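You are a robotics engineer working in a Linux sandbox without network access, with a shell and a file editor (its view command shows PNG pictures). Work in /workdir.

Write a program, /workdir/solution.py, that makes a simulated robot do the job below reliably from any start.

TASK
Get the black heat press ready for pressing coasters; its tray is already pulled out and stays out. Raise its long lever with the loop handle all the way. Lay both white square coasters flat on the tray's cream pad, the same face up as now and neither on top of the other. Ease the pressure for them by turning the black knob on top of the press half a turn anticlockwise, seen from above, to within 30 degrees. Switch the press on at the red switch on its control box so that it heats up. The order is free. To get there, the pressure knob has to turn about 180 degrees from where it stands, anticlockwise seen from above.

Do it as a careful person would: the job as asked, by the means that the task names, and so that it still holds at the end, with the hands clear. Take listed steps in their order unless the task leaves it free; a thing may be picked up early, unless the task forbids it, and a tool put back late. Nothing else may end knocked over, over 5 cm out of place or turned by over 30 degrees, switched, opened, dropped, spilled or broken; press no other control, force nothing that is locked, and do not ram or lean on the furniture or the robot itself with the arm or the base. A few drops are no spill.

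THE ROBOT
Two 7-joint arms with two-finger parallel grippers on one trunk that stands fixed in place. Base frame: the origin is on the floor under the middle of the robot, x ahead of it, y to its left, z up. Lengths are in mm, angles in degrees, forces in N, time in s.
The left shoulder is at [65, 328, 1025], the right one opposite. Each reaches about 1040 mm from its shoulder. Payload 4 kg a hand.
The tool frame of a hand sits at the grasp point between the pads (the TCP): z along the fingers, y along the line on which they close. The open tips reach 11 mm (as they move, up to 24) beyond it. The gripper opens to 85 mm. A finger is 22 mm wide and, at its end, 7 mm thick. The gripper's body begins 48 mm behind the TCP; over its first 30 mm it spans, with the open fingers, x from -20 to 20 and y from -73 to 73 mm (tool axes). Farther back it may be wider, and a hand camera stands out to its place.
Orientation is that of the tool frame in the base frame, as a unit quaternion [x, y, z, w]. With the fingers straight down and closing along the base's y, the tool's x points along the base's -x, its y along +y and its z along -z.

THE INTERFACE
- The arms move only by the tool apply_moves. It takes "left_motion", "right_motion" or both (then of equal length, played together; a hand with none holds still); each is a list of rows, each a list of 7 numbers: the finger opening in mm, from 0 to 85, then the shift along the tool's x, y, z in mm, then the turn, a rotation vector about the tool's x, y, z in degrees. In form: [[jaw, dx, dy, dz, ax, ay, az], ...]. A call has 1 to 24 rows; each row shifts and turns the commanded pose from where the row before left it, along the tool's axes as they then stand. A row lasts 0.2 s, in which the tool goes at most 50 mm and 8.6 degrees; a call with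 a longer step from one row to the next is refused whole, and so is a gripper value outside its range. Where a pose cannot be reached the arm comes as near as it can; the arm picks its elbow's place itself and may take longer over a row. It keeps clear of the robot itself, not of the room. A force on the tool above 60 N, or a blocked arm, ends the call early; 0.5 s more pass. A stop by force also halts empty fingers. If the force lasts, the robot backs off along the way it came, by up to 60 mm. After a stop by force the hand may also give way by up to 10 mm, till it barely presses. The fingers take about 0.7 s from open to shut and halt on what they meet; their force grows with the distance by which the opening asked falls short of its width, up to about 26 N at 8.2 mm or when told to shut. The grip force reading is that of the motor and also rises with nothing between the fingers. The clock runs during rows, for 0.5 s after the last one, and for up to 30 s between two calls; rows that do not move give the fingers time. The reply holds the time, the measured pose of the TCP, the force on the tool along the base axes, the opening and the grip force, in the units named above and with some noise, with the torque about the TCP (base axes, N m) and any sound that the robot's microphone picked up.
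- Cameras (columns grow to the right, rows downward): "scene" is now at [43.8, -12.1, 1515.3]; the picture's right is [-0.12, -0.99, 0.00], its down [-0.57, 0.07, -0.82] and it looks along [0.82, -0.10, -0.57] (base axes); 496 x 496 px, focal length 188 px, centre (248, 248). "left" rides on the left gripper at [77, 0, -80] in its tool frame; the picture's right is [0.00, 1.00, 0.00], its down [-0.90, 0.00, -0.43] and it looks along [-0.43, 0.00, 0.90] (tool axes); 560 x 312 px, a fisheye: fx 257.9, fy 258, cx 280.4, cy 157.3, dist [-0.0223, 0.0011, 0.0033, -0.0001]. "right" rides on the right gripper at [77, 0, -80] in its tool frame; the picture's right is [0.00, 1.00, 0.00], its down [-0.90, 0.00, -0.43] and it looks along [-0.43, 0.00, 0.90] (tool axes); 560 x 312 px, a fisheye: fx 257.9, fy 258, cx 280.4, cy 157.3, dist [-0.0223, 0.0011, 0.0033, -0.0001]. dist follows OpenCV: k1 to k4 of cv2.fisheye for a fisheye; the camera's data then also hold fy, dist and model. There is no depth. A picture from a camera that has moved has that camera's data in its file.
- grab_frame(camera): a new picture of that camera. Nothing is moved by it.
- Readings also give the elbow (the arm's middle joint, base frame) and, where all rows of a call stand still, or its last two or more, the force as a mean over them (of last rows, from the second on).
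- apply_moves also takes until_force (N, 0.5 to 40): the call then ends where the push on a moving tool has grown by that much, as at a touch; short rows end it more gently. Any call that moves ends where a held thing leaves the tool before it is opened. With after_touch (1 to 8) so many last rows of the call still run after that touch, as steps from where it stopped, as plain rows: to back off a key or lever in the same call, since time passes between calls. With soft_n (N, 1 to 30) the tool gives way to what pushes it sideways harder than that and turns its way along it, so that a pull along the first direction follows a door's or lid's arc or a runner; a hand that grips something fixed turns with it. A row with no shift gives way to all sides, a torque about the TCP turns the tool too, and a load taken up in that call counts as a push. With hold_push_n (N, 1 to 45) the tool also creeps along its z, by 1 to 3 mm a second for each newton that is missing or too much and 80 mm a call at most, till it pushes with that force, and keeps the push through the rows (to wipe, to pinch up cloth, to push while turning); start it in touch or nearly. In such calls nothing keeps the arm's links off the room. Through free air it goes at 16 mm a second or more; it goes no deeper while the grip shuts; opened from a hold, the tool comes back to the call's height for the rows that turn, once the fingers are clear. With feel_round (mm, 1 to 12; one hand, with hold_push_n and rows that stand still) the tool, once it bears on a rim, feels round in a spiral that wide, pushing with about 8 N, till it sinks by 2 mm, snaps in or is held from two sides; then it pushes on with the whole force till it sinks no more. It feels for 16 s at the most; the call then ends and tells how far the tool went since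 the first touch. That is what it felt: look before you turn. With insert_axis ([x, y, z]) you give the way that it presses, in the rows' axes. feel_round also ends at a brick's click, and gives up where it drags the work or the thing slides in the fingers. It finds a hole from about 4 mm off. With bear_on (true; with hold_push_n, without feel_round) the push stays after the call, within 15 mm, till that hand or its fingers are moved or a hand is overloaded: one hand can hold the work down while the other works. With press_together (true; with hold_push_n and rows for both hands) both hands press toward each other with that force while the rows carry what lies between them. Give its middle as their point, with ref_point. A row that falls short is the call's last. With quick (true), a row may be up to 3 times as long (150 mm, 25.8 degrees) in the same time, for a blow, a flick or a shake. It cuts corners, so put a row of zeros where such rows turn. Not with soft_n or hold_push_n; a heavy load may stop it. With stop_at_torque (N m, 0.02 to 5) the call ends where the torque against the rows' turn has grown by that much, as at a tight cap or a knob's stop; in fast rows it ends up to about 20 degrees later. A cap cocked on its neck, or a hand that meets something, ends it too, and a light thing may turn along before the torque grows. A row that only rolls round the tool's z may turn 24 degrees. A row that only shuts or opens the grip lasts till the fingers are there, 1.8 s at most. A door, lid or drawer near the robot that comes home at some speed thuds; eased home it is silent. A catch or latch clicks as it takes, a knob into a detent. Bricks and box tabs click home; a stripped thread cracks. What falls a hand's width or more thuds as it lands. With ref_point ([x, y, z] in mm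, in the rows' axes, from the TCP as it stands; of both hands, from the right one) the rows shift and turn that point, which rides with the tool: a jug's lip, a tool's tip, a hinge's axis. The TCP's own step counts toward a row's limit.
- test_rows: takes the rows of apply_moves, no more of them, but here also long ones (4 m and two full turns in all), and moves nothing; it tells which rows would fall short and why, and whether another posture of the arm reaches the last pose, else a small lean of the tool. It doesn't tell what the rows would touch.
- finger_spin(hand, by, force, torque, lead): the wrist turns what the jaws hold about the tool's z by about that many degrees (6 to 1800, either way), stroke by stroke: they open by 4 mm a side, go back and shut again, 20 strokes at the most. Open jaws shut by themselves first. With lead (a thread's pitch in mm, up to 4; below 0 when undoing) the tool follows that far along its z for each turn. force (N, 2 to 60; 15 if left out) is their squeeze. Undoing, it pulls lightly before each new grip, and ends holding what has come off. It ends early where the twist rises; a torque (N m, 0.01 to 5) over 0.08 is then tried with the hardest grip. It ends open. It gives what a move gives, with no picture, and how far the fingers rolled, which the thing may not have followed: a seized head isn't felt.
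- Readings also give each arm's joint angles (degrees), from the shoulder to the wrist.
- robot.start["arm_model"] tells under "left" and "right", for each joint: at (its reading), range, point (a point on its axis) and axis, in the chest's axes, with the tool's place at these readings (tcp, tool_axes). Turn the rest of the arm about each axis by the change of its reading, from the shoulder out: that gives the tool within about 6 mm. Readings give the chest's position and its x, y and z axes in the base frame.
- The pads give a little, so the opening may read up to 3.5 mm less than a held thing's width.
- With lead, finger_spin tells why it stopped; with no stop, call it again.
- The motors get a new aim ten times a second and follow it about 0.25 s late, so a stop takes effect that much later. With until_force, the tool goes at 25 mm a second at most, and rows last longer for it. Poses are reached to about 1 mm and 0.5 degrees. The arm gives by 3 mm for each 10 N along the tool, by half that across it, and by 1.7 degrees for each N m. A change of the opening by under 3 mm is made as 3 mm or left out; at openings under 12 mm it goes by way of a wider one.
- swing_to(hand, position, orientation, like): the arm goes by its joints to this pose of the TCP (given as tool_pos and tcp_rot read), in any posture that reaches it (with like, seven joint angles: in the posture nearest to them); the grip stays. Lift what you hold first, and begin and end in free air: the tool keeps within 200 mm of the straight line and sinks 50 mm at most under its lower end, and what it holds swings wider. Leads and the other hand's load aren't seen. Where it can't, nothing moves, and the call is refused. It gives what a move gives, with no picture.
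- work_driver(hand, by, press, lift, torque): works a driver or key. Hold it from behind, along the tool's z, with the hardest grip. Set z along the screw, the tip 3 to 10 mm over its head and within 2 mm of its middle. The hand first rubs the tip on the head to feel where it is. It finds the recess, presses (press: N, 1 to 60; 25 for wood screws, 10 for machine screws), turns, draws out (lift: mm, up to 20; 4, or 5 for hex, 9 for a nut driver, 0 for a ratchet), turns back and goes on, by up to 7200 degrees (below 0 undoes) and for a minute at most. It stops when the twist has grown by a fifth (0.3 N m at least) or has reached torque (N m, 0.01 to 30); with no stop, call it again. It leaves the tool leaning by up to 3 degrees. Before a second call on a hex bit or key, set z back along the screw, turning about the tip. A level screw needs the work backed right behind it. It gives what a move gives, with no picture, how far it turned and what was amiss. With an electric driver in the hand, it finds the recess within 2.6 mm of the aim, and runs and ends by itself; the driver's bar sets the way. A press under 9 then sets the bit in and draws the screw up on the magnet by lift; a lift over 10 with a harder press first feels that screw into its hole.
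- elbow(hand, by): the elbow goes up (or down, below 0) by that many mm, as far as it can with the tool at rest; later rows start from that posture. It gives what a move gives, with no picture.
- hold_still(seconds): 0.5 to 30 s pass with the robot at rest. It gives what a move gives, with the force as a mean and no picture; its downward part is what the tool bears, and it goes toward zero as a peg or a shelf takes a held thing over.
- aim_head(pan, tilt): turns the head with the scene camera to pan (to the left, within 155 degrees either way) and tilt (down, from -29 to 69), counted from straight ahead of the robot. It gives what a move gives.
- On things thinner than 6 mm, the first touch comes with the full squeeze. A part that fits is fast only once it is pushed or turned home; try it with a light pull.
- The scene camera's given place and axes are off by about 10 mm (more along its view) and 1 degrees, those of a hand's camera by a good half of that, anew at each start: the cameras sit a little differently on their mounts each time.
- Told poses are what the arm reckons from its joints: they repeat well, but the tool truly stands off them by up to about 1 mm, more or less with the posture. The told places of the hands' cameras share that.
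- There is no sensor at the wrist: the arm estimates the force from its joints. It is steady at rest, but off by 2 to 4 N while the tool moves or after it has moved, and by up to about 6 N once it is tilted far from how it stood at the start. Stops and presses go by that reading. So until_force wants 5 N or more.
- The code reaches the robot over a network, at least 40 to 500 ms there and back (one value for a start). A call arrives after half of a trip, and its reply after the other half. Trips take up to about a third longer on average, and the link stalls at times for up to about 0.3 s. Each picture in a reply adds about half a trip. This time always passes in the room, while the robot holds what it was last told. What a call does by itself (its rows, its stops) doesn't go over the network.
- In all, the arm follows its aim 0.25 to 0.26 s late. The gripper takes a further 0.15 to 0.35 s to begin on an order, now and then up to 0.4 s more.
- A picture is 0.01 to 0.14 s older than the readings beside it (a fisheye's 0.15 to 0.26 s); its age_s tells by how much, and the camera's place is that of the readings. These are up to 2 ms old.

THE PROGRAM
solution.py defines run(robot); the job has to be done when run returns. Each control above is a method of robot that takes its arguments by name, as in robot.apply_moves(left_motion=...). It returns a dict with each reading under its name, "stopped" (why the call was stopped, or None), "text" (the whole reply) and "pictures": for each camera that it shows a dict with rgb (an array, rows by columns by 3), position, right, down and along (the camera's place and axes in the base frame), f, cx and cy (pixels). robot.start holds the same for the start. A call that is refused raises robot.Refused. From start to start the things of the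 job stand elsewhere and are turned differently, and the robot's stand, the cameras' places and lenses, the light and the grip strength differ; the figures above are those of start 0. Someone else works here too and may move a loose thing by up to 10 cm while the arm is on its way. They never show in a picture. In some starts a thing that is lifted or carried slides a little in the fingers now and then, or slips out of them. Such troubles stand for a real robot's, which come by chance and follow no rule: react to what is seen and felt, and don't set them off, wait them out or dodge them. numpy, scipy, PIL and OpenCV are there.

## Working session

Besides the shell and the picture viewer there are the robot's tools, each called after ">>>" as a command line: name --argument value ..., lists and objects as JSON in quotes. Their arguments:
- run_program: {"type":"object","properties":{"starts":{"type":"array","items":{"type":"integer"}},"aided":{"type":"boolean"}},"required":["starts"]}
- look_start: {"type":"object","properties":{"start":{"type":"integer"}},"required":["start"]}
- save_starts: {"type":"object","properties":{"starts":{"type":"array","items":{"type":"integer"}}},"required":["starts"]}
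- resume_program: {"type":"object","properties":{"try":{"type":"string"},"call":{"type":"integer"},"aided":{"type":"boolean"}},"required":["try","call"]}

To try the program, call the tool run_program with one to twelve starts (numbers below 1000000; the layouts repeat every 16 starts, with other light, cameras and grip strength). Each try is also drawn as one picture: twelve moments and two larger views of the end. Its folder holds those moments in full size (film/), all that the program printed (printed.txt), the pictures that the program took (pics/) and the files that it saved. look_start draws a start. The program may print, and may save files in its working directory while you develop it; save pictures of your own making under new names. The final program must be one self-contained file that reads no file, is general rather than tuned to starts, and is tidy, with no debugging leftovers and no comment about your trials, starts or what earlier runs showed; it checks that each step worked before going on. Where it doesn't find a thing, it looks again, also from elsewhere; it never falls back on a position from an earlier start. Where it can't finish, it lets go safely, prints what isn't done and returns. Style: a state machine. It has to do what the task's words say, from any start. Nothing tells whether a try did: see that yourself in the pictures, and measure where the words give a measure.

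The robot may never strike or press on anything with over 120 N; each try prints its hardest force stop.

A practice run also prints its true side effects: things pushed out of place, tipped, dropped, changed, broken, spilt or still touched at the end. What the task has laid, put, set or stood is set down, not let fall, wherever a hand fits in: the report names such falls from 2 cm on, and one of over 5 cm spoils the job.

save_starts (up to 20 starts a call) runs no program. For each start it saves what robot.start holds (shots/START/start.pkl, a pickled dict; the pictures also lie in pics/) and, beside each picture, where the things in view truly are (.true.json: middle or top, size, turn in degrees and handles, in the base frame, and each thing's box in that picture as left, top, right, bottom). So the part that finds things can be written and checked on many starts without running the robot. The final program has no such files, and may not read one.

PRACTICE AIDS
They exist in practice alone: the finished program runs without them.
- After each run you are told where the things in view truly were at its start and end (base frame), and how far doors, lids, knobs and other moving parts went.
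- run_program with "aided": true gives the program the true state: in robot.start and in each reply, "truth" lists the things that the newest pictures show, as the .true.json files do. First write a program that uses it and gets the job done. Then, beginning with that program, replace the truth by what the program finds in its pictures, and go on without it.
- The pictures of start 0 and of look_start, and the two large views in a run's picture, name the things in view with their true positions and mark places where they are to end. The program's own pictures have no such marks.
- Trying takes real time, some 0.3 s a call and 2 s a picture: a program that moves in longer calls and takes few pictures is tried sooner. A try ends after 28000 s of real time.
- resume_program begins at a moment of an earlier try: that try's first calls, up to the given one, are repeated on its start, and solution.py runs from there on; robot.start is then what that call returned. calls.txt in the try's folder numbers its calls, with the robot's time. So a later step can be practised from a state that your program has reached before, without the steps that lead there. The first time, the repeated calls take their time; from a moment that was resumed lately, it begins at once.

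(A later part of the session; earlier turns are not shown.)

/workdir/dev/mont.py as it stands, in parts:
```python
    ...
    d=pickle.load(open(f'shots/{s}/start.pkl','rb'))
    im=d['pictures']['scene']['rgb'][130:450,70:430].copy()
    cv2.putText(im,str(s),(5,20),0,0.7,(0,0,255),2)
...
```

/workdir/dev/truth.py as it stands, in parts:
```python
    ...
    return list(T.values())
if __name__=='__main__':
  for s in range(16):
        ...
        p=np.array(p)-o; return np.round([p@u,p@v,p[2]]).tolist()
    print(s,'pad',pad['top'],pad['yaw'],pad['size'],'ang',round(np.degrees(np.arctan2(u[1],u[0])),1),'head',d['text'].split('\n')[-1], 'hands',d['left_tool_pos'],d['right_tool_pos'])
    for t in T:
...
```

View /workdir/dev/m.png

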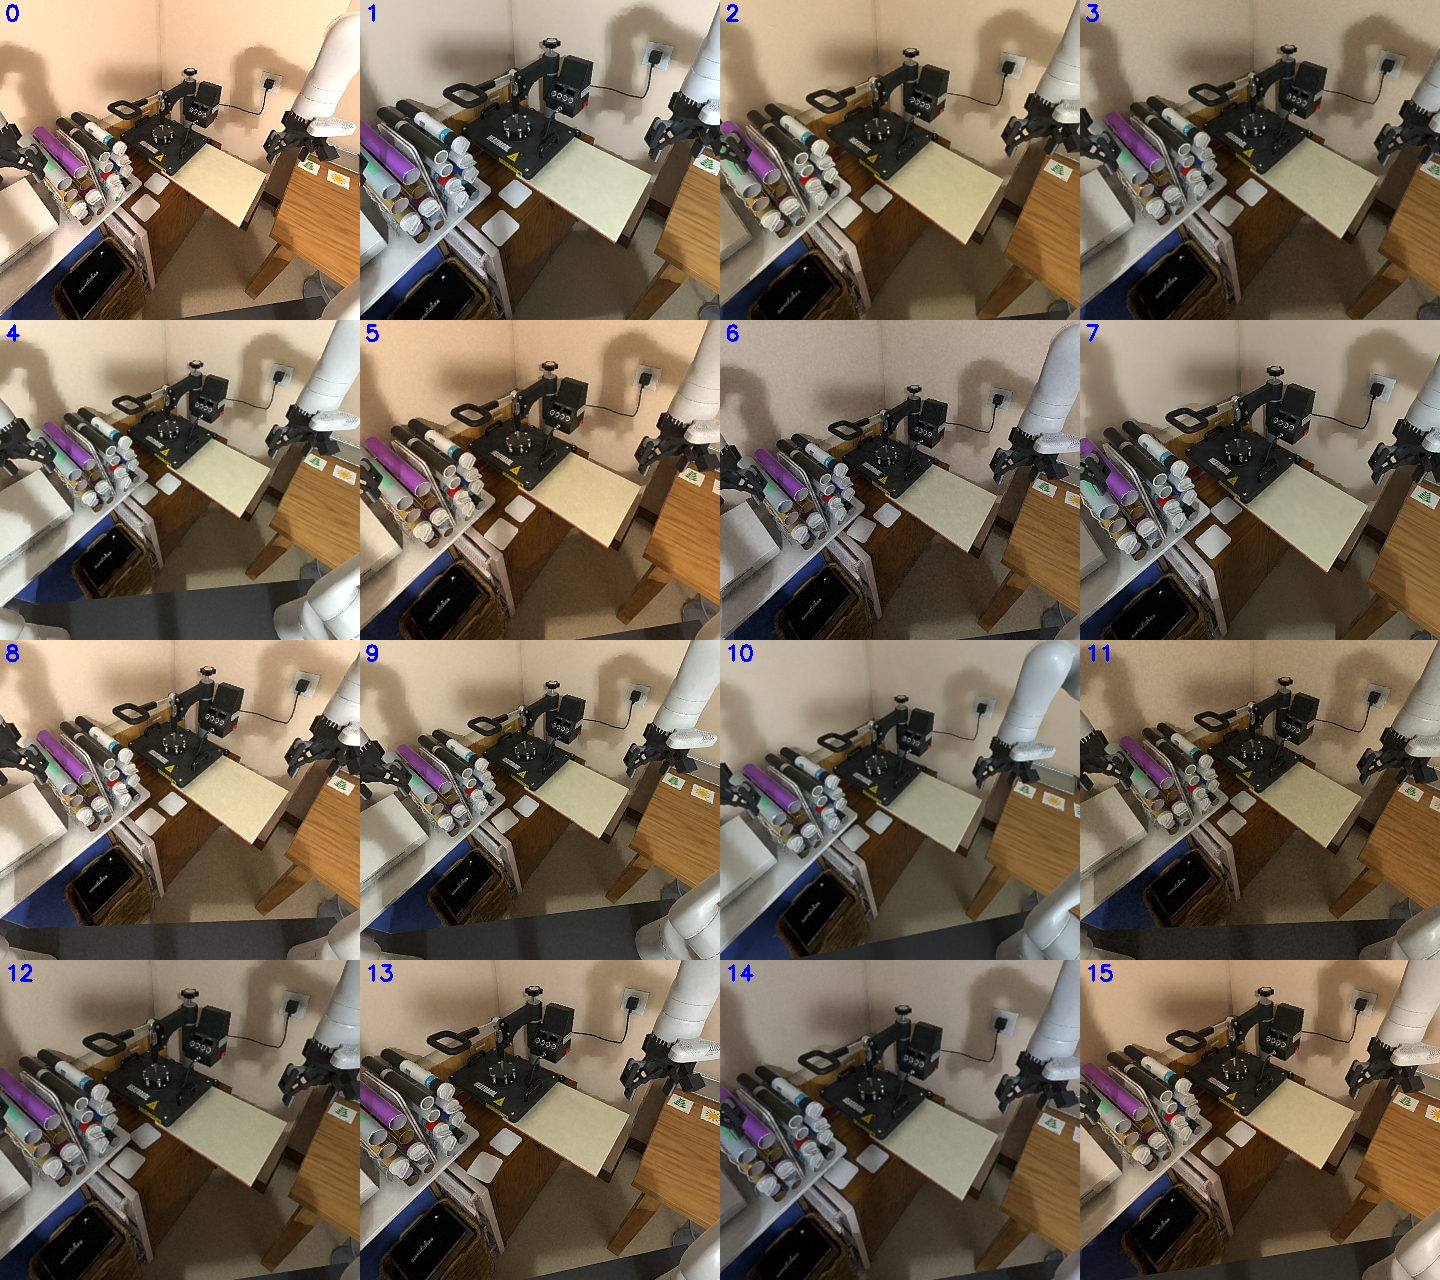

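View /workdir/dev/z.png

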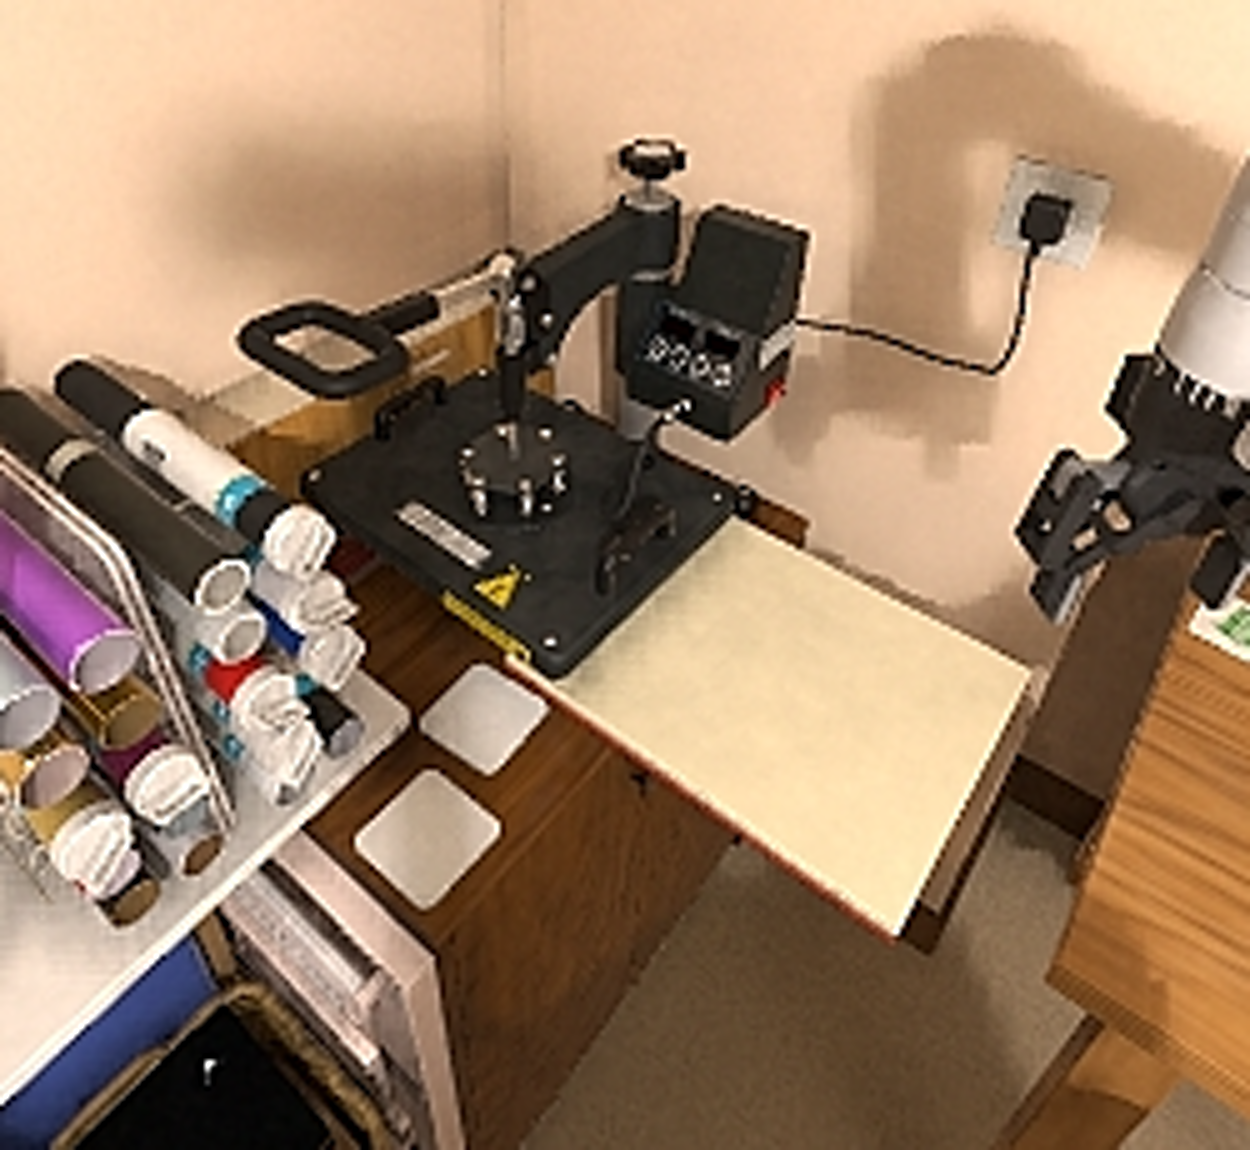

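```bash
cd /workdir; cat > dev/lib.py <<'E'
import numpy as np, cv2, pickle, time
from scipy.spatial.transform import Rotation as Rot
np.set_printoptions(precision=1,suppress=True,linewidth=160)
Z=np.array([0,0,1.])
def unit(v):
    v=np.asarray(v,float); return v/np.linalg.norm(v)
def rv(axis,deg): return Rot.from_rotvec(unit(axis)*np.radians(deg)).as_matrix()
CAM_P=np.array([77,0,-80.]); CAM_R=np.array([[0,1,0],[-.9027,0,-.4303],[-.4303,0,.9027]]).T
def frame(z,x):
    z=unit(z); x=np.asarray(x,float); x=unit(x-z*(x@z)); return np.c_[x,np.cross(z,x),z]
def cam_pose(eye,target,up):
    a=unit(np.subtract(target,eye)); up=np.asarray(up,float); d=-unit(up-a*(up@a)); r=np.cross(d,a)
    R=np.c_[r,d,a]@CAM_R.T
    return np.asarray(eye)-R@CAM_P,R
class Dev:
    def __init__(s,robot,o=(549,-278.3),ang=44.7):
        s.r=robot; s.last=robot.start
        s.o=np.array([o[0],o[1],0.]); s.F=rv(Z,ang)
        s.jaw={h:min(85,robot.start[h+'_finger_gap']) for h in('left','right')}
    def W(s,p): return s.o+s.F@np.asarray(p,float)
    def L(s,p): return s.F.T@(np.asarray(p,float)-s.o)
    def pose(s,h='right'):
        return s.L(s.last[h+'_tool_pos']), s.F.T@Rot.from_quat(s.last[h+'_tcp_rot']).as_matrix()
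    def show(s,tag,h='right'):
        p,R=s.pose(h); l=s.last
        extra=[x for x in l['text'].split('\n') if not x.startswith(('left_','right_','chest','head','time_s','pictures'))]
        print(tag,'t',l['time_s'],'p',p,'z',np.round(R[:,2],2).tolist(),'F',s.F.T@np.array(l[h+'_wrist_force']),'T',np.round(s.F.T@np.array(l[h+'_torque']),2).tolist(),'gap',l[h+'_finger_gap'],l[h+'_gripper_force'],'q',l[h+'_joint angles'],'el',s.L(l[h+'_elbow']),'stop',l['stopped'],extra)
    def rows(s,poses,h='right',jaw=None,step=45,turn=8,start=None):
        if jaw is not None: s.jaw[h]=jaw
        p,R=start or s.pose(h); out=[]
        for q,Q in poses:
            q=np.asarray(q,float); Q=R if Q is None else Q
            w=Rot.from_matrix(R.T@Q).as_rotvec()
            n=max(1,int(np.ceil(max(np.linalg.norm(q-p)/step,np.degrees(np.linalg.norm(w))/turn))))
            d=(q-p)/n
            for i in range(n):
                out.append([float(s.jaw[h]),*(R.T@d).tolist(),*np.degrees(w/n).tolist()])
                R=R@Rot.from_rotvec(w/n).as_matrix()
            p=q
        return out
    def path(s,poses,h='right',jaw=None,step=45,turn=8,tag='mv',**kw):
        rows=s.rows(poses,h,jaw,step,turn)
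        for i in range(0,len(rows),24):
            s.last=s.r.apply_moves(**{h+'_motion':rows[i:i+24]},**kw)
            if s.last['stopped']: break
        s.show(tag,h); return s.last
    def go(s,p,R=None,h='right',**kw): return s.path([(p,R)],h,**kw)
    def grip(s,jaw,h='right'):
        s.jaw[h]=jaw; s.last=s.r.apply_moves(**{h+'_motion':[[jaw,0,0,0,0,0,0]]}); s.show('grip',h)
    def swing(s,p,R,h='right',like=None):
        kw={} if like is None else {'like':[float(x) for x in like]}
        s.last=s.r.swing_to(hand=h,position=s.W(p).tolist(),orientation=Rot.from_matrix(s.F@R).as_quat().tolist(),**kw); s.show('swing',h)
    def pic(s,c='right'):
        r=s.r.grab_frame(camera=c); return r['pictures'][c]
E
cat > dev/e1.py <<'E'
def run(robot):
    d=Dev(robot); d.show('start')
    print(d.last.keys())
    def view(eye,t,up,tag):
        p,R=cam_pose(eye,t,up); r=d.go(p,R,tag=tag); print(list(r['pictures'].keys()))
    d.grip(85)
    view((-60,0,1230),(60,0,812),(-1,0,0),'pad')
    view((0,200,1150),(220,230,720),(-1,0,0),'coast')
    view((60,230,1000),(230,230,720),(-1,0,0),'coast2')
    view((-50,230,950),(230,230,760),(0,0,-1),'coast3')
    view((-80,230,820),(230,230,760),(0,0,-1),'coast4')
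    view((-80,230,1100),(375,150,1100),(0,0,-1),'lever')
    view((100,200,1250),(375,180,1110),(0,0,-1),'lever2')
    view((100,0,1280),(375,-218,1145),(0,0,-1),'knob')
    view((190,-80,1290),(375,-218,1145),(0,0,-1),'knob2')
    view((0,-80,1100),(200,-214,940),(0,0,-1),'sw')
    view((0,-160,950),(200,-214,940),(0,0,-1),'sw2')
E
cat > b.sh <<'E'
#!/bin/bash
cd /workdir; cat dev/lib.py dev/$1.py > solution.py
E
chmod +x b.sh; ./b.sh e1
```

```text
(no output)
```

>>> run_program --starts '[0]'

```text
start 0: the program ran to its end; ended at 24 s after 12 calls; force stops 0; side effects: press lever was not taken as far as it goes; picture: runs/003_start0/film.png
truly, at the start (base frame, mm): heat press lever middle [704.0, 98.0, 1115.0], turned to -0.0 degrees (shut 0.0, open 75.0); blank coaster middle [509.0, 78.0, 722.0], turned -45.0 degrees; heat press pad top [549.0, -278.0, 812.0], turned -45.0 degrees; blank coaster middle [624.0, 28.0, 722.0], turned -41.0 degrees; pressure knob middle [969.0, -170.0, 1145.0], turned to -0.0 degrees (shut -270.0, open 270.0); red power switch middle [839.0, -292.0, 937.0], turned to -0.0 degrees (shut 0.0, open 22.0); pearl vinyl roll middle [545.0, 401.0, 1018.0], turned -45.0 degrees; roll end cap middle [413.0, 269.0, 908.0], turned -45.0 degrees; opal vinyl roll middle [582.0, 365.0, 1021.0], turned -45.0 degrees; pale vinyl roll middle [541.0, 398.0, 965.0], turned -45.0 degrees; roll end cap middle [451.0, 233.0, 909.0], turned -45.0 degrees; bronze vinyl roll middle [577.0, 361.0, 965.0], turned -45.0 degrees; glitter gold vinyl roll middle [529.0, 385.0, 908.0], turned -45.0 degrees; satin black vinyl roll middle [634.0, 302.0, 1027.0], turned -45.0 degrees; roll end cap middle [555.0, 140.0, 1027.0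], turned -45.0 degrees; glitter purple vinyl roll middle [567.0, 350.0, 909.0], turned -45.0 degrees
truly, at the end (base frame, mm): heat press lever middle [704.0, 98.0, 1115.0], turned to -0.0 degrees (shut 0.0, open 75.0); blank coaster middle [509.0, 78.0, 722.0], turned -45.0 degrees; heat press pad top [549.0, -278.0, 812.0], turned -45.0 degrees; blank coaster middle [624.0, 28.0, 722.0], turned -41.0 degrees; pressure knob middle [969.0, -170.0, 1145.0], turned to -0.0 degrees (shut -270.0, open 270.0); red power switch middle [839.0, -292.0, 937.0], turned to -0.0 degrees (shut 0.0, open 22.0); heat press cord middle [806.0, -425.0, 1026.0]; pearl vinyl roll middle [545.0, 401.0, 1018.0], turned -45.0 degrees; heat press plug middle [776.0, -494.0, 1160.0], turned -135.0 degrees; roll end cap middle [413.0, 269.0, 908.0], turned -45.0 degrees; heater lead middle [779.0, -129.0, 881.0]; opal vinyl roll middle [582.0, 365.0, 1021.0], turned -45.0 degrees; pale vinyl roll middle [541.0, 398.0, 965.0], turned -45.0 degrees; heat press middle [877.0, -79.0, 914.0], turned -45.0 degrees; roll end cap middle [451.0, 233.0, 909.0], turned -45.0 degrees; bronze vinyl roll middle [577.0, 361.0, 965.0], turned -45.0 degrees
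truly, parts that move: heat press lever turns from 0 (shut) to 75 (open) degrees: -0 at the start, -0 to -0 on the way, -0 at the end; pressure knob turns from -270 (shut) to 270 (open) degrees: -0 at the start, -0 to -0 on the way, -0 at the end; red power switch turns from 0 (shut) to 22 (open) degrees: -0 at the start, -0 to -0 on the way, -0 at the end; heat press tray slides from 0 (shut) to 310 (open) mm: 310 at the start, 310 to 310 on the way, 310 at the end; heat press swing arm turns from 0 (shut) to 46 (open) degrees: -0 at the start, -0 to -0 on the way, -0 at the end; heat press start key slides from 0 (shut) to 2 (open) mm: -0 at the start, -0 to -0 on the way, -0 at the end; heat press plus key slides from 0 (shut) to 2 (open) mm: -0 at the start, -0 to -0 on the way, -0 at the end; heat press minus key slides from 0 (shut) to 2 (open) mm: -0 at the start, -0 to -0 on the way, -0 at the end
 a turn about the tool's z of: [0.0, 0.0]"]
[]
coast3 t 8.9 p [ 55.9 231.4 919.6] z [0.51, 0.0, -0.86] F [ 0.1 -0.6 -0.8] T [0.03, 0.07, 0.25] gap 85.2 0.0 q [151.8, -57.3, 80.7, 129.9, 87.5, 60.8, 113.7] el [-270.3  -24.4 1257.2] stop None ["right joints allow a turn about the tool's z of: [360.0, -60.0]"]
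[]
coast4 t 10.4 p [ 44.1 230.7 879.4] z [0.66, 0.0, -0.75] F [ 0.3 -0.8 -0.1] T [0.04, 0.02, 0.34] gap 85.2 0.1 q [151.8, -67.0, 86.0, 145.0, 116.7, 64.6, 93.5] el [-259.7  -57.6 1195. ] stop None ['right hand out of reach, approached as far as the arm can: row 2 (row 2: joint 4 at its end (1 is at the shoulder); short by 17.0 mm and 4.0 degrees)', "right joints allow a turn about the tool's z of: [280.0, -140.0]"]
[]
lever t 14.6 p [  24.5  212.  1135.2] z [0.89, -0.16, -0.43] F [ 0.6  0.1 -1.8] T [-0.18, -0.21, -0.07] gap 85.2 0.0 q [147.1, -60.6, 35.3, 138.8, 95.0, 92.5, 95.2] el [-300.   -47.1 1235.1] stop None ["right joints allow a turn about the tool's z of: [270.0, -80.0]"]
[]
lever2 t 16.5 p [ 210.2  192.1 1233.1] z [0.6, -0.04, -0.8] F [ 0.4 -0.6 -2. ] T [-0.15, -0.05, 0.12] gap 85.2 0.1 q [171.5, -50.3, 63.4, 67.0, 78.2, 93.5, 149.3] el [-184.6   56.6 1298.1] stop None ["right joints allow a turn about the tool's z of: [350.0, -20.0]"]
[]
knob t 18.4 p [ 185.   -69.8 1275.4] z [0.55, -0.43, -0.72] F [ 0.8 -1.1 -1.7] T [-0.3, 0.12, 0.13] gap 85.2 0.0 q [162.0, -48.5, 71.9, 51.8, 90.4, 91.2, 145.8] el [-232.6   35.2 1308.2] stop None ["right joints allow a turn about the tool's z of: [320.0, -30.0]"]
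[]
knob2 t 20.1 p [ 219.7  -97.4 1270.9] z [0.5, -0.39, -0.77] F [ 1.2  0.1 -1.1] T [-0.26, 0.13, 0.02] gap 85.2 0.0 q [175.8, -47.9, 87.2, 26.6, 85.0, 90.8, 161.7] el [-172.8   82.8 1310.8] stop None ['right hand out of reach, approached as far as the arm can: row 2 (row 2: joint 1 at its end (1 is at the shoulder); short by 35.0 mm and 3.0 degrees)', "right joints allow a turn about the tool's z of: [330.0, -10.0]"]
[]
sw t 22.1 p [  89.6 -138.8 1070.6] z [0.44, -0.28, -0.86] F [-0.6  1.6  0.3] T [-0.26, 0.11, 0.14] gap 85.2 0.0 q [139.3, -60.2, 77.8, 77.5, 78.5, 80.0, 147.9] el [-344.7  -52.6 1240.1] stop None ["right joints allow a turn about the tool's z of: [360.0, -20.0]"]
[]
sw2 t 23.8 p [ 103.  -188.5  980.3] z [0.85, -0.24, -0.47] F [ 1.3 -0.1 -0.9] T [-0.23, -0.11, 0.2] gap 85.2 0.1 q [122.2, -87.4, 76.4, 99.5, 102.6, 43.2, 160.8] el [-464.5 -105.5 1049.9] stop None ["right joints allow a turn about the tool's z of: [360.0, -10.0]"]
[]
```

```bash
cd /workdir; ls -R runs/003_start0; head -c 3000 runs/003_start0/printed.txt; cat runs/003_start0/calls.txt | cut -c1-200
```

```text
runs/003_start0:
calls.txt
film
film.png
pics
printed.txt
solution.py

runs/003_start0/film:
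00_0s.png
01_0s.png
02_5s.png
03_5s.png
04_10s.png
05_10s.png
06_16s.png
07_16s.png
08_22s.png
09_22s.png
10_24s.png
11_24s.png

runs/003_start0/pics:
000_left.json
000_left.png
000_right.json
000_right.png
000_scene.json
000_scene.png
start t 0.0 p [-164.6   83.1 1129.1] z [0.0, 0.0, -1.0] F [0. 0. 0.] T [0.0, 0.0, 0.0] gap 85.2 0.1 q [116.9, -42.0, 60.0, 92.7, 37.4, 107.4, 128.2] el [-461.1   40.2 1341. ] stop None []
dict_keys(['stopped', 'text', 'time_s', 'left_tool_pos', 'left_tcp_rot', 'left_wrist_force', 'left_torque', 'left_finger_gap', 'left_gripper_force', 'left_joint angles', 'left_elbow', 'right_tool_pos', 'right_tcp_rot', 'right_wrist_force', 'right_torque', 'right_finger_gap', 'right_gripper_force', 'right_joint angles', 'right_elbow', 'chest position', 'chest axes', 'head pan, tilt', 'pictures', 'arm_model'])
grip t 1.3 p [-164.6   83.1 1129.1] z [0.0, 0.0, -1.0] F [0. 0. 0.] T [0.0, -0.01, 0.0] gap 85.2 0.0 q [116.9, -42.0, 60.0, 92.7, 37.4, 107.4, 128.2] el [-461.1   40.2 1341. ] stop None ["right joints allow a turn about the tool's z of: [350.0, -60.0]"]
pad t 3.2 p [ -31.8   18.5 1136.3] z [-0.13, 0.01, -0.99] F [1.1 0.7 1.2] T [-0.3, 0.13, 0.03] gap 85.2 0.0 q [152.3, -44.4, 90.9, 60.3, 48.2, 117.6, 175.2] el [-284.8   34.8 1330.2] stop None ['right hand out of reach, approached as far as the arm can: row 5 (row 5: joint 6, 7 at its end (1 is at the shoulder); short by 8.0 mm and 2.0 degrees)', "right joints allow a turn about the tool's z of: [360.0, 0.0]"]
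[]
coast t 5.2 p [  78.1  205.2 1071.9] z [0.03, 0.07, -1.0] F [-0.6  0.2 -1.7] T [-0.18, -0.06, 0.17] gap 85.2 0.1 q [167.1, -46.4, 89.0, 75.9, 44.3, 97.3, 156.8] el [-213.8   59.9 1320. ] stop None ["right joints allow a turn about the tool's z of: [350.0, -30.0]"]
[]
coast2 t 7.3 p [145.3 228.2 928.7] z [0.1, -0.0, -0.99] F [ 0.7  0.  -0.8] T [-0.35, 0.03, 0.11] gap 85.2 0.1 q [175.5, -61.9, 91.2, 86.8, 65.6, 85.9, 142.3] el [-134.3   36.3 1229. ] stop None ["right joints allow a turn about the tool's z of: [0.0, 0.0]"]
[]
coast3 t 8.9 p [ 55.9 231.4 919.6] z [0.51, 0.0, -0.86] F [ 0.1 -0.6 -0.8] T [0.03, 0.07, 0.25] gap 85.2 0.0 q [151.8, -57.3, 80.7, 129.9, 87.5, 60.8, 113.7] el [-270.3  -24.4 1257.2] stop None ["right joints allow a turn about the tool's z of: [360.0, -60.0]"]
[]
coast4 t 10.4 p [ 44.1 230.7 879.4] z [0.66, 0.0, -0.75] F [ 0.3 -0.8 -0.1] T [0.04, 0.02, 0.34] gap 85.2 0.1 q [151.8, -67.0, 86.0, 145.0, 116.7, 64.6, 93.5] el [-259.7  -57.6 1195. ] stop None ['right hand out of reach, approached as far as the arm can: row 2 (row 2: joint 4 at its end (1 is at the shoulder); short by 17.0 mm and 4.0 degrees)', "right joints allow a turn about the tool's z of: [280.0, -140.0]"]
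[]
lever t 14.6 p [  24.5  212.  1135.2] z [0.89, -0.16, -0.43] F [ 0.6  0.1 -1.8] T [-0.18, -0.21, -0.07] gap 85.2 0.0 q [147.1, -60.6, 35.3, 138.8, 95.0, 92.5, 95.2] el [-300.   -47.1 1235.1] stop None ["right joints allow a turn about the tool's z of: [270.0, -80.0]"]
[]
lever2 t 16.5 p [ 210.2  192.1 1233.1] z [0.6, -0.04, -0.8] F [ 0.4 -0.6 -2. ] T [-0.15, -0.05, 0.12] gap 85.2 0.1 q [171.5, -50.3, 63.4, 67.0, 78.2, 93.5, 149.3] el [-184.6   56.6 1298.1] stop None ["right joints allow a turn about the tool's1 1.3 s apply_moves
2 3.2 s apply_moves
3 5.2 s apply_moves
4 7.3 s apply_moves
5 8.9 s apply_moves
6 10.4 s apply_moves
7 14.6 s apply_moves
8 16.5 s apply_moves
9 18.4 s apply_moves
10 20.1 s apply_moves
11 22.1 s apply_moves
12 23.8 s apply_moves
```

View /workdir/runs/003_start0/film.png

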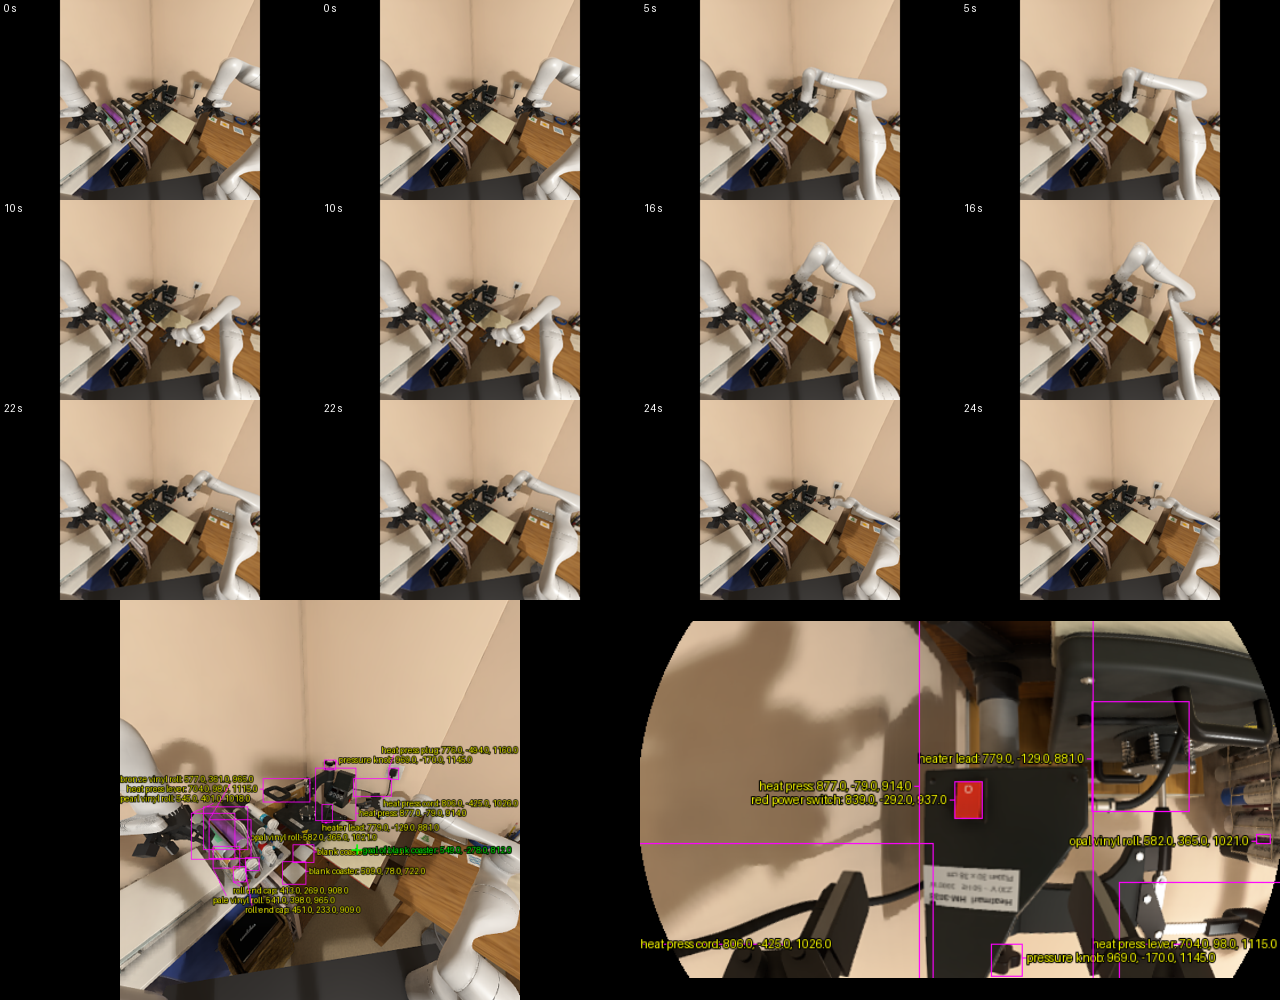

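```bash
cd /workdir; python3 - <<'E'
s=open('dev/lib.py').read()
s=s.replace("""extra=[x for x in l['text'].split('\\n') if not x.startswith(('left_','right_','chest','head','time_s','pictures'))]""","""extra=[x for x in l['text'].split('\\n') if not x.startswith(('left_','right_','chest','head','time_s','pictures')) and 'joints allow' not in x]""")
open('dev/lib.py','w').write(s)
E
cat > dev/e1.py <<'E'
def run(robot):
    d=Dev(robot); d.show('start')
    def view(eye,t,up,tag):
        p,R=cam_pose(eye,t,up); r=d.go(p,R,tag=tag); d.pic()
    view((-100,30,1200),(60,0,812),(-1,0,0),'pad')
    view((0,200,1150),(220,230,720),(-1,0,0),'coast')
    view((50,220,990),(230,230,720),(-1,0,0),'coast2')
    view((20,200,880),(230,230,720),(-1,0,0),'coast2b')
    view((-20,230,800),(230,230,700),(0,0,-1),'coast3')
    view((-50,230,950),(230,230,760),(0,0,-1),'coast4')
    view((0,200,1080),(375,150,1100),(0,0,-1),'lever')
    view((100,180,1230),(375,180,1110),(0,0,-1),'lever2')
    view((100,0,1250),(375,-218,1145),(0,0,-1),'knob')
    view((190,-80,1200),(375,-218,1145),(0,0,-1),'knob2')
    view((0,-80,1100),(200,-214,940),(0,0,-1),'sw')
    view((0,-160,950),(200,-214,940),(0,0,-1),'sw2')
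    for pan,tilt in ((-40,40),(30,40),(-90,40),(0,69)):
        robot.aim_head(pan=pan,tilt=tilt); d.pic('scene')
E
./b.sh e1
```

```text
(no output)
```

>>> run_program --starts '[0]'

```text
start 0: the program ran to its end; ended at 35 s after 32 calls; force stops 0; side effects: press lever was not taken as far as it goes; picture: runs/004_start0/film.png
truly, at the start (base frame, mm): heat press lever middle [704.0, 98.0, 1115.0], turned to -0.0 degrees (shut 0.0, open 75.0); blank coaster middle [509.0, 78.0, 722.0], turned -45.0 degrees; heat press pad top [549.0, -278.0, 812.0], turned -45.0 degrees; blank coaster middle [624.0, 28.0, 722.0], turned -41.0 degrees; pressure knob middle [969.0, -170.0, 1145.0], turned to -0.0 degrees (shut -270.0, open 270.0); red power switch middle [839.0, -292.0, 937.0], turned to -0.0 degrees (shut 0.0, open 22.0); pearl vinyl roll middle [545.0, 401.0, 1018.0], turned -45.0 degrees; roll end cap middle [413.0, 269.0, 908.0], turned -45.0 degrees; opal vinyl roll middle [582.0, 365.0, 1021.0], turned -45.0 degrees; pale vinyl roll middle [541.0, 398.0, 965.0], turned -45.0 degrees; roll end cap middle [451.0, 233.0, 909.0], turned -45.0 degrees; bronze vinyl roll middle [577.0, 361.0, 965.0], turned -45.0 degrees; glitter gold vinyl roll middle [529.0, 385.0, 908.0], turned -45.0 degrees; satin black vinyl roll middle [634.0, 302.0, 1027.0], turned -45.0 degrees; roll end cap middle [555.0, 140.0, 1027.0], turned -45.0 degrees; glitter purple vinyl roll middle [567.0, 350.0, 909.0], turned -45.0 degrees
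truly, at the end (base frame, mm): heat press lever middle [704.0, 98.0, 1115.0], turned to -0.0 degrees (shut 0.0, open 75.0); blank coaster middle [509.0, 78.0, 722.0], turned -45.0 degrees; heat press pad top [549.0, -278.0, 812.0], turned -45.0 degrees; blank coaster middle [624.0, 28.0, 722.0], turned -41.0 degrees; pressure knob middle [969.0, -170.0, 1145.0], turned to -0.0 degrees (shut -270.0, open 270.0); red power switch middle [839.0, -292.0, 937.0], turned to -0.0 degrees (shut 0.0, open 22.0); heat press cord middle [806.0, -425.0, 1026.0]; pearl vinyl roll middle [545.0, 401.0, 1018.0], turned -45.0 degrees; roll end cap middle [413.0, 269.0, 908.0], turned -45.0 degrees; heat press plug middle [776.0, -494.0, 1160.0], turned -135.0 degrees; heater lead middle [779.0, -129.0, 881.0]; opal vinyl roll middle [582.0, 365.0, 1021.0], turned -45.0 degrees; pale vinyl roll middle [541.0, 398.0, 965.0], turned -45.0 degrees; heat press middle [877.0, -79.0, 914.0], turned -45.0 degrees; roll end cap middle [451.0, 233.0, 909.0], turned -45.0 degrees; bronze vinyl roll middle [577.0, 361.0, 965.0], turned -45.0 degrees
truly, parts that move: heat press lever turns from 0 (shut) to 75 (open) degrees: -0 at the start, -0 to -0 on the way, -0 at the end; pressure knob turns from -270 (shut) to 270 (open) degrees: -0 at the start, -0 to -0 on the way, -0 at the end; red power switch turns from 0 (shut) to 22 (open) degrees: -0 at the start, -0 to -0 on the way, -0 at the end; heat press tray slides from 0 (shut) to 310 (open) mm: 310 at the start, 310 to 310 on the way, 310 at the end; heat press swing arm turns from 0 (shut) to 46 (open) degrees: -0 at the start, -0 to -0 on the way, -0 at the end; lifting collar slides from -4 (shut) to 4 (open) mm: -0 at the start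, -0 to -0 on the way, -0 at the end; heat press minus key slides from 0 (shut) to 2 (open) mm: -0 at the start, -0 to -0 on the way, -0 at the end; heat press plus key slides from 0 (shut) to 2 (open) mm: -0 at the start, -0 to -0 on the way, -0 at the end
5.2 0.1 q [116.9, -42.0, 60.0, 92.7, 37.4, 107.4, 128.2] el [-461.1   40.2 1341. ] stop None []
pad t 2.0 p [ -27.8   24.1 1116. ] z [-0.05, -0.08, -1.0] F [-0.1 -0.3  0.4] T [-0.24, 0.08, 0.14] gap 85.2 0.0 q [148.7, -49.6, 76.4, 71.6, 57.2, 115.5, 173.5] el [-297.5    2.  1302.2] stop None []
coast t 4.0 p [  78.8  205.8 1071.5] z [0.03, 0.06, -1.0] F [ 0.8  0.1 -2.1] T [-0.21, 0.13, 0.08] gap 85.2 0.0 q [168.5, -51.7, 81.0, 75.9, 51.2, 102.7, 151.3] el [-193.8   41.6 1290. ] stop None []
coast2 t 6.1 p [137.7 223.  922.8] z [0.14, 0.05, -0.99] F [ 0.1 -0.8 -1.2] T [-0.28, -0.01, 0.02] gap 85.2 0.1 q [171.2, -62.9, 89.4, 90.8, 65.8, 82.2, 142.4] el [-153.2   15.6 1222. ] stop None []
coast2b t 7.7 p [124.4 206.5 843.9] z [0.45, 0.16, -0.88] F [ 0.6 -0.1 -0.1] T [-0.06, 0.13, 0.12] gap 85.2 0.0 q [155.0, -72.8, 91.1, 115.9, 89.1, 56.4, 127.3] el [-234.6  -63.9 1155.9] stop None []
coast3 t 9.8 p [ 91.4 229.5 793.9] z [0.68, 0.0, -0.73] F [ 1.8 -0.6  0.2] T [-0.16, 0.07, 0.15] gap 85.2 0.2 q [158.4, -85.8, 98.7, 140.8, 137.5, 72.9, 95.5] el [-203.8  -70.8 1061.8] stop None []
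coast4 t 11.8 p [ 57.3 230.7 919.6] z [0.5, 0.0, -0.87] F [ 1.1 -0.4 -1.7] T [-0.19, 0.01, 0.06] gap 85.2 0.0 q [151.5, -53.8, 83.7, 129.2, 86.0, 56.6, 114.2] el [-276.8  -11.2 1277.9] stop None []
lever t 13.9 p [ 101.3  186.8 1121.6] z [0.92, -0.12, -0.38] F [-0.2 -0.4 -1. ] T [-0.02, -0.16, -0.03] gap 85.2 0.0 q [134.3, -51.2, 61.9, 134.7, 114.0, 56.0, 92.9] el [-377.2  -17.5 1293.1] stop None []
lever2 t 16.4 p [ 210.8  180.1 1219.1] z [0.66, -0.0, -0.75] F [ 1.   0.9 -0.1] T [-0.29, 0.25, 0.08] gap 85.2 0.1 q [160.2, -45.3, 72.3, 75.2, 65.4, 75.4, 154.1] el [-248.1   44.9 1325. ] stop None []
knob t 18.8 p [ 186.3  -69.9 1254.6] z [0.58, -0.46, -0.67] F [-0.1  1.5 -1.6] T [-0.52, -0.04, 0.0] gap 85.2 0.0 q [153.9, -42.1, 85.7, 63.7, 77.2, 75.1, 139.9] el [-282.3   48.9 1341. ] stop None []
knob2 t 20.6 p [ 279.1 -145.5 1209.6] z [0.62, -0.47, -0.63] F [ 0.8 -0.2 -1.7] T [-0.35, 0.02, 0.2] gap 85.2 0.0 q [165.8, -53.1, 93.3, 47.4, 84.6, 67.1, 149.5] el [-201.5   28.1 1282. ] stop None []
sw t 22.9 p [  88.8 -140.  1071.5] z [0.43, -0.29, -0.86] F [ 1.3  0.3 -0.9] T [-0.18, 0.22, 0.18] gap 85.2 0.1 q [138.2, -55.0, 85.3, 77.4, 71.6, 73.6, 149.8] el [-351.9  -32.7 1270.9] stop None []
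sw2 t 25.1 p [ 103.8 -188.4  979.1] z [0.85, -0.23, -0.48] F [-0.1 -0.3 -0.3] T [-0.08, -0.09, 0.05] gap 85.2 0.1 q [121.0, -80.9, 84.3, 99.2, 98.2, 34.4, 159.4] el [-471.6  -98.4 1097.9] stop None []
```

```bash
cd /workdir; ls runs/004_start0/pics | grep png | tr '\n' ' '; cat > dev/sheet.py <<'E'
import sys,cv2,numpy as np,os
def sheet(files,out,cols=2,scale=1.0,rot=False):
    ims=[]
    for f in files:
        im=cv2.imread(f)
        if rot: im=im[::-1,::-1].copy()
        im=cv2.resize(im,None,fx=scale,fy=scale,interpolation=cv2.INTER_CUBIC)
        cv2.putText(im,os.path.basename(f)[:-4],(5,18),0,0.55,(0,255,0),1); ims.append(im)
    H=max(i.shape[0] for i in ims);W=max(i.shape[1] for i in ims)
    ims=[cv2.copyMakeBorder(i,0,H-i.shape[0],0,W-i.shape[1],cv2.BORDER_CONSTANT) for i in ims]
    while len(ims)%cols: ims.append(np.zeros_like(ims[0]))
    cv2.imwrite(out,np.vstack([np.hstack(ims[i:i+cols]) for i in range(0,len(ims),cols)]))
if __name__=='__main__':
    sheet(sys.argv[5:],sys.argv[1],int(sys.argv[2]),float(sys.argv[3]),sys.argv[4]=='r')
E
f=($(ls runs/004_start0/pics/*right.png)); python3 dev/sheet.py dev/a.png 2 1.5 r ${f[@]:1:6}; python3 dev/sheet.py dev/b.png 2 1.5 r ${f[@]:7:6}; f=($(ls runs/004_start0/pics/*scene.png)); python3 dev/sheet.py dev/c.png 2 1.2 n ${f[@]:1:4}
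```

```text
000_left.png 000_right.png 000_scene.png 002_right.png 004_right.png 007_right.png 009_right.png 011_right.png 014_right.png 016_right.png 018_right.png 021_right.png 023_right.png 025_right.png 028_right.png 030_scene.png 032_scene.png 034_scene.png 036_scene.png 
```

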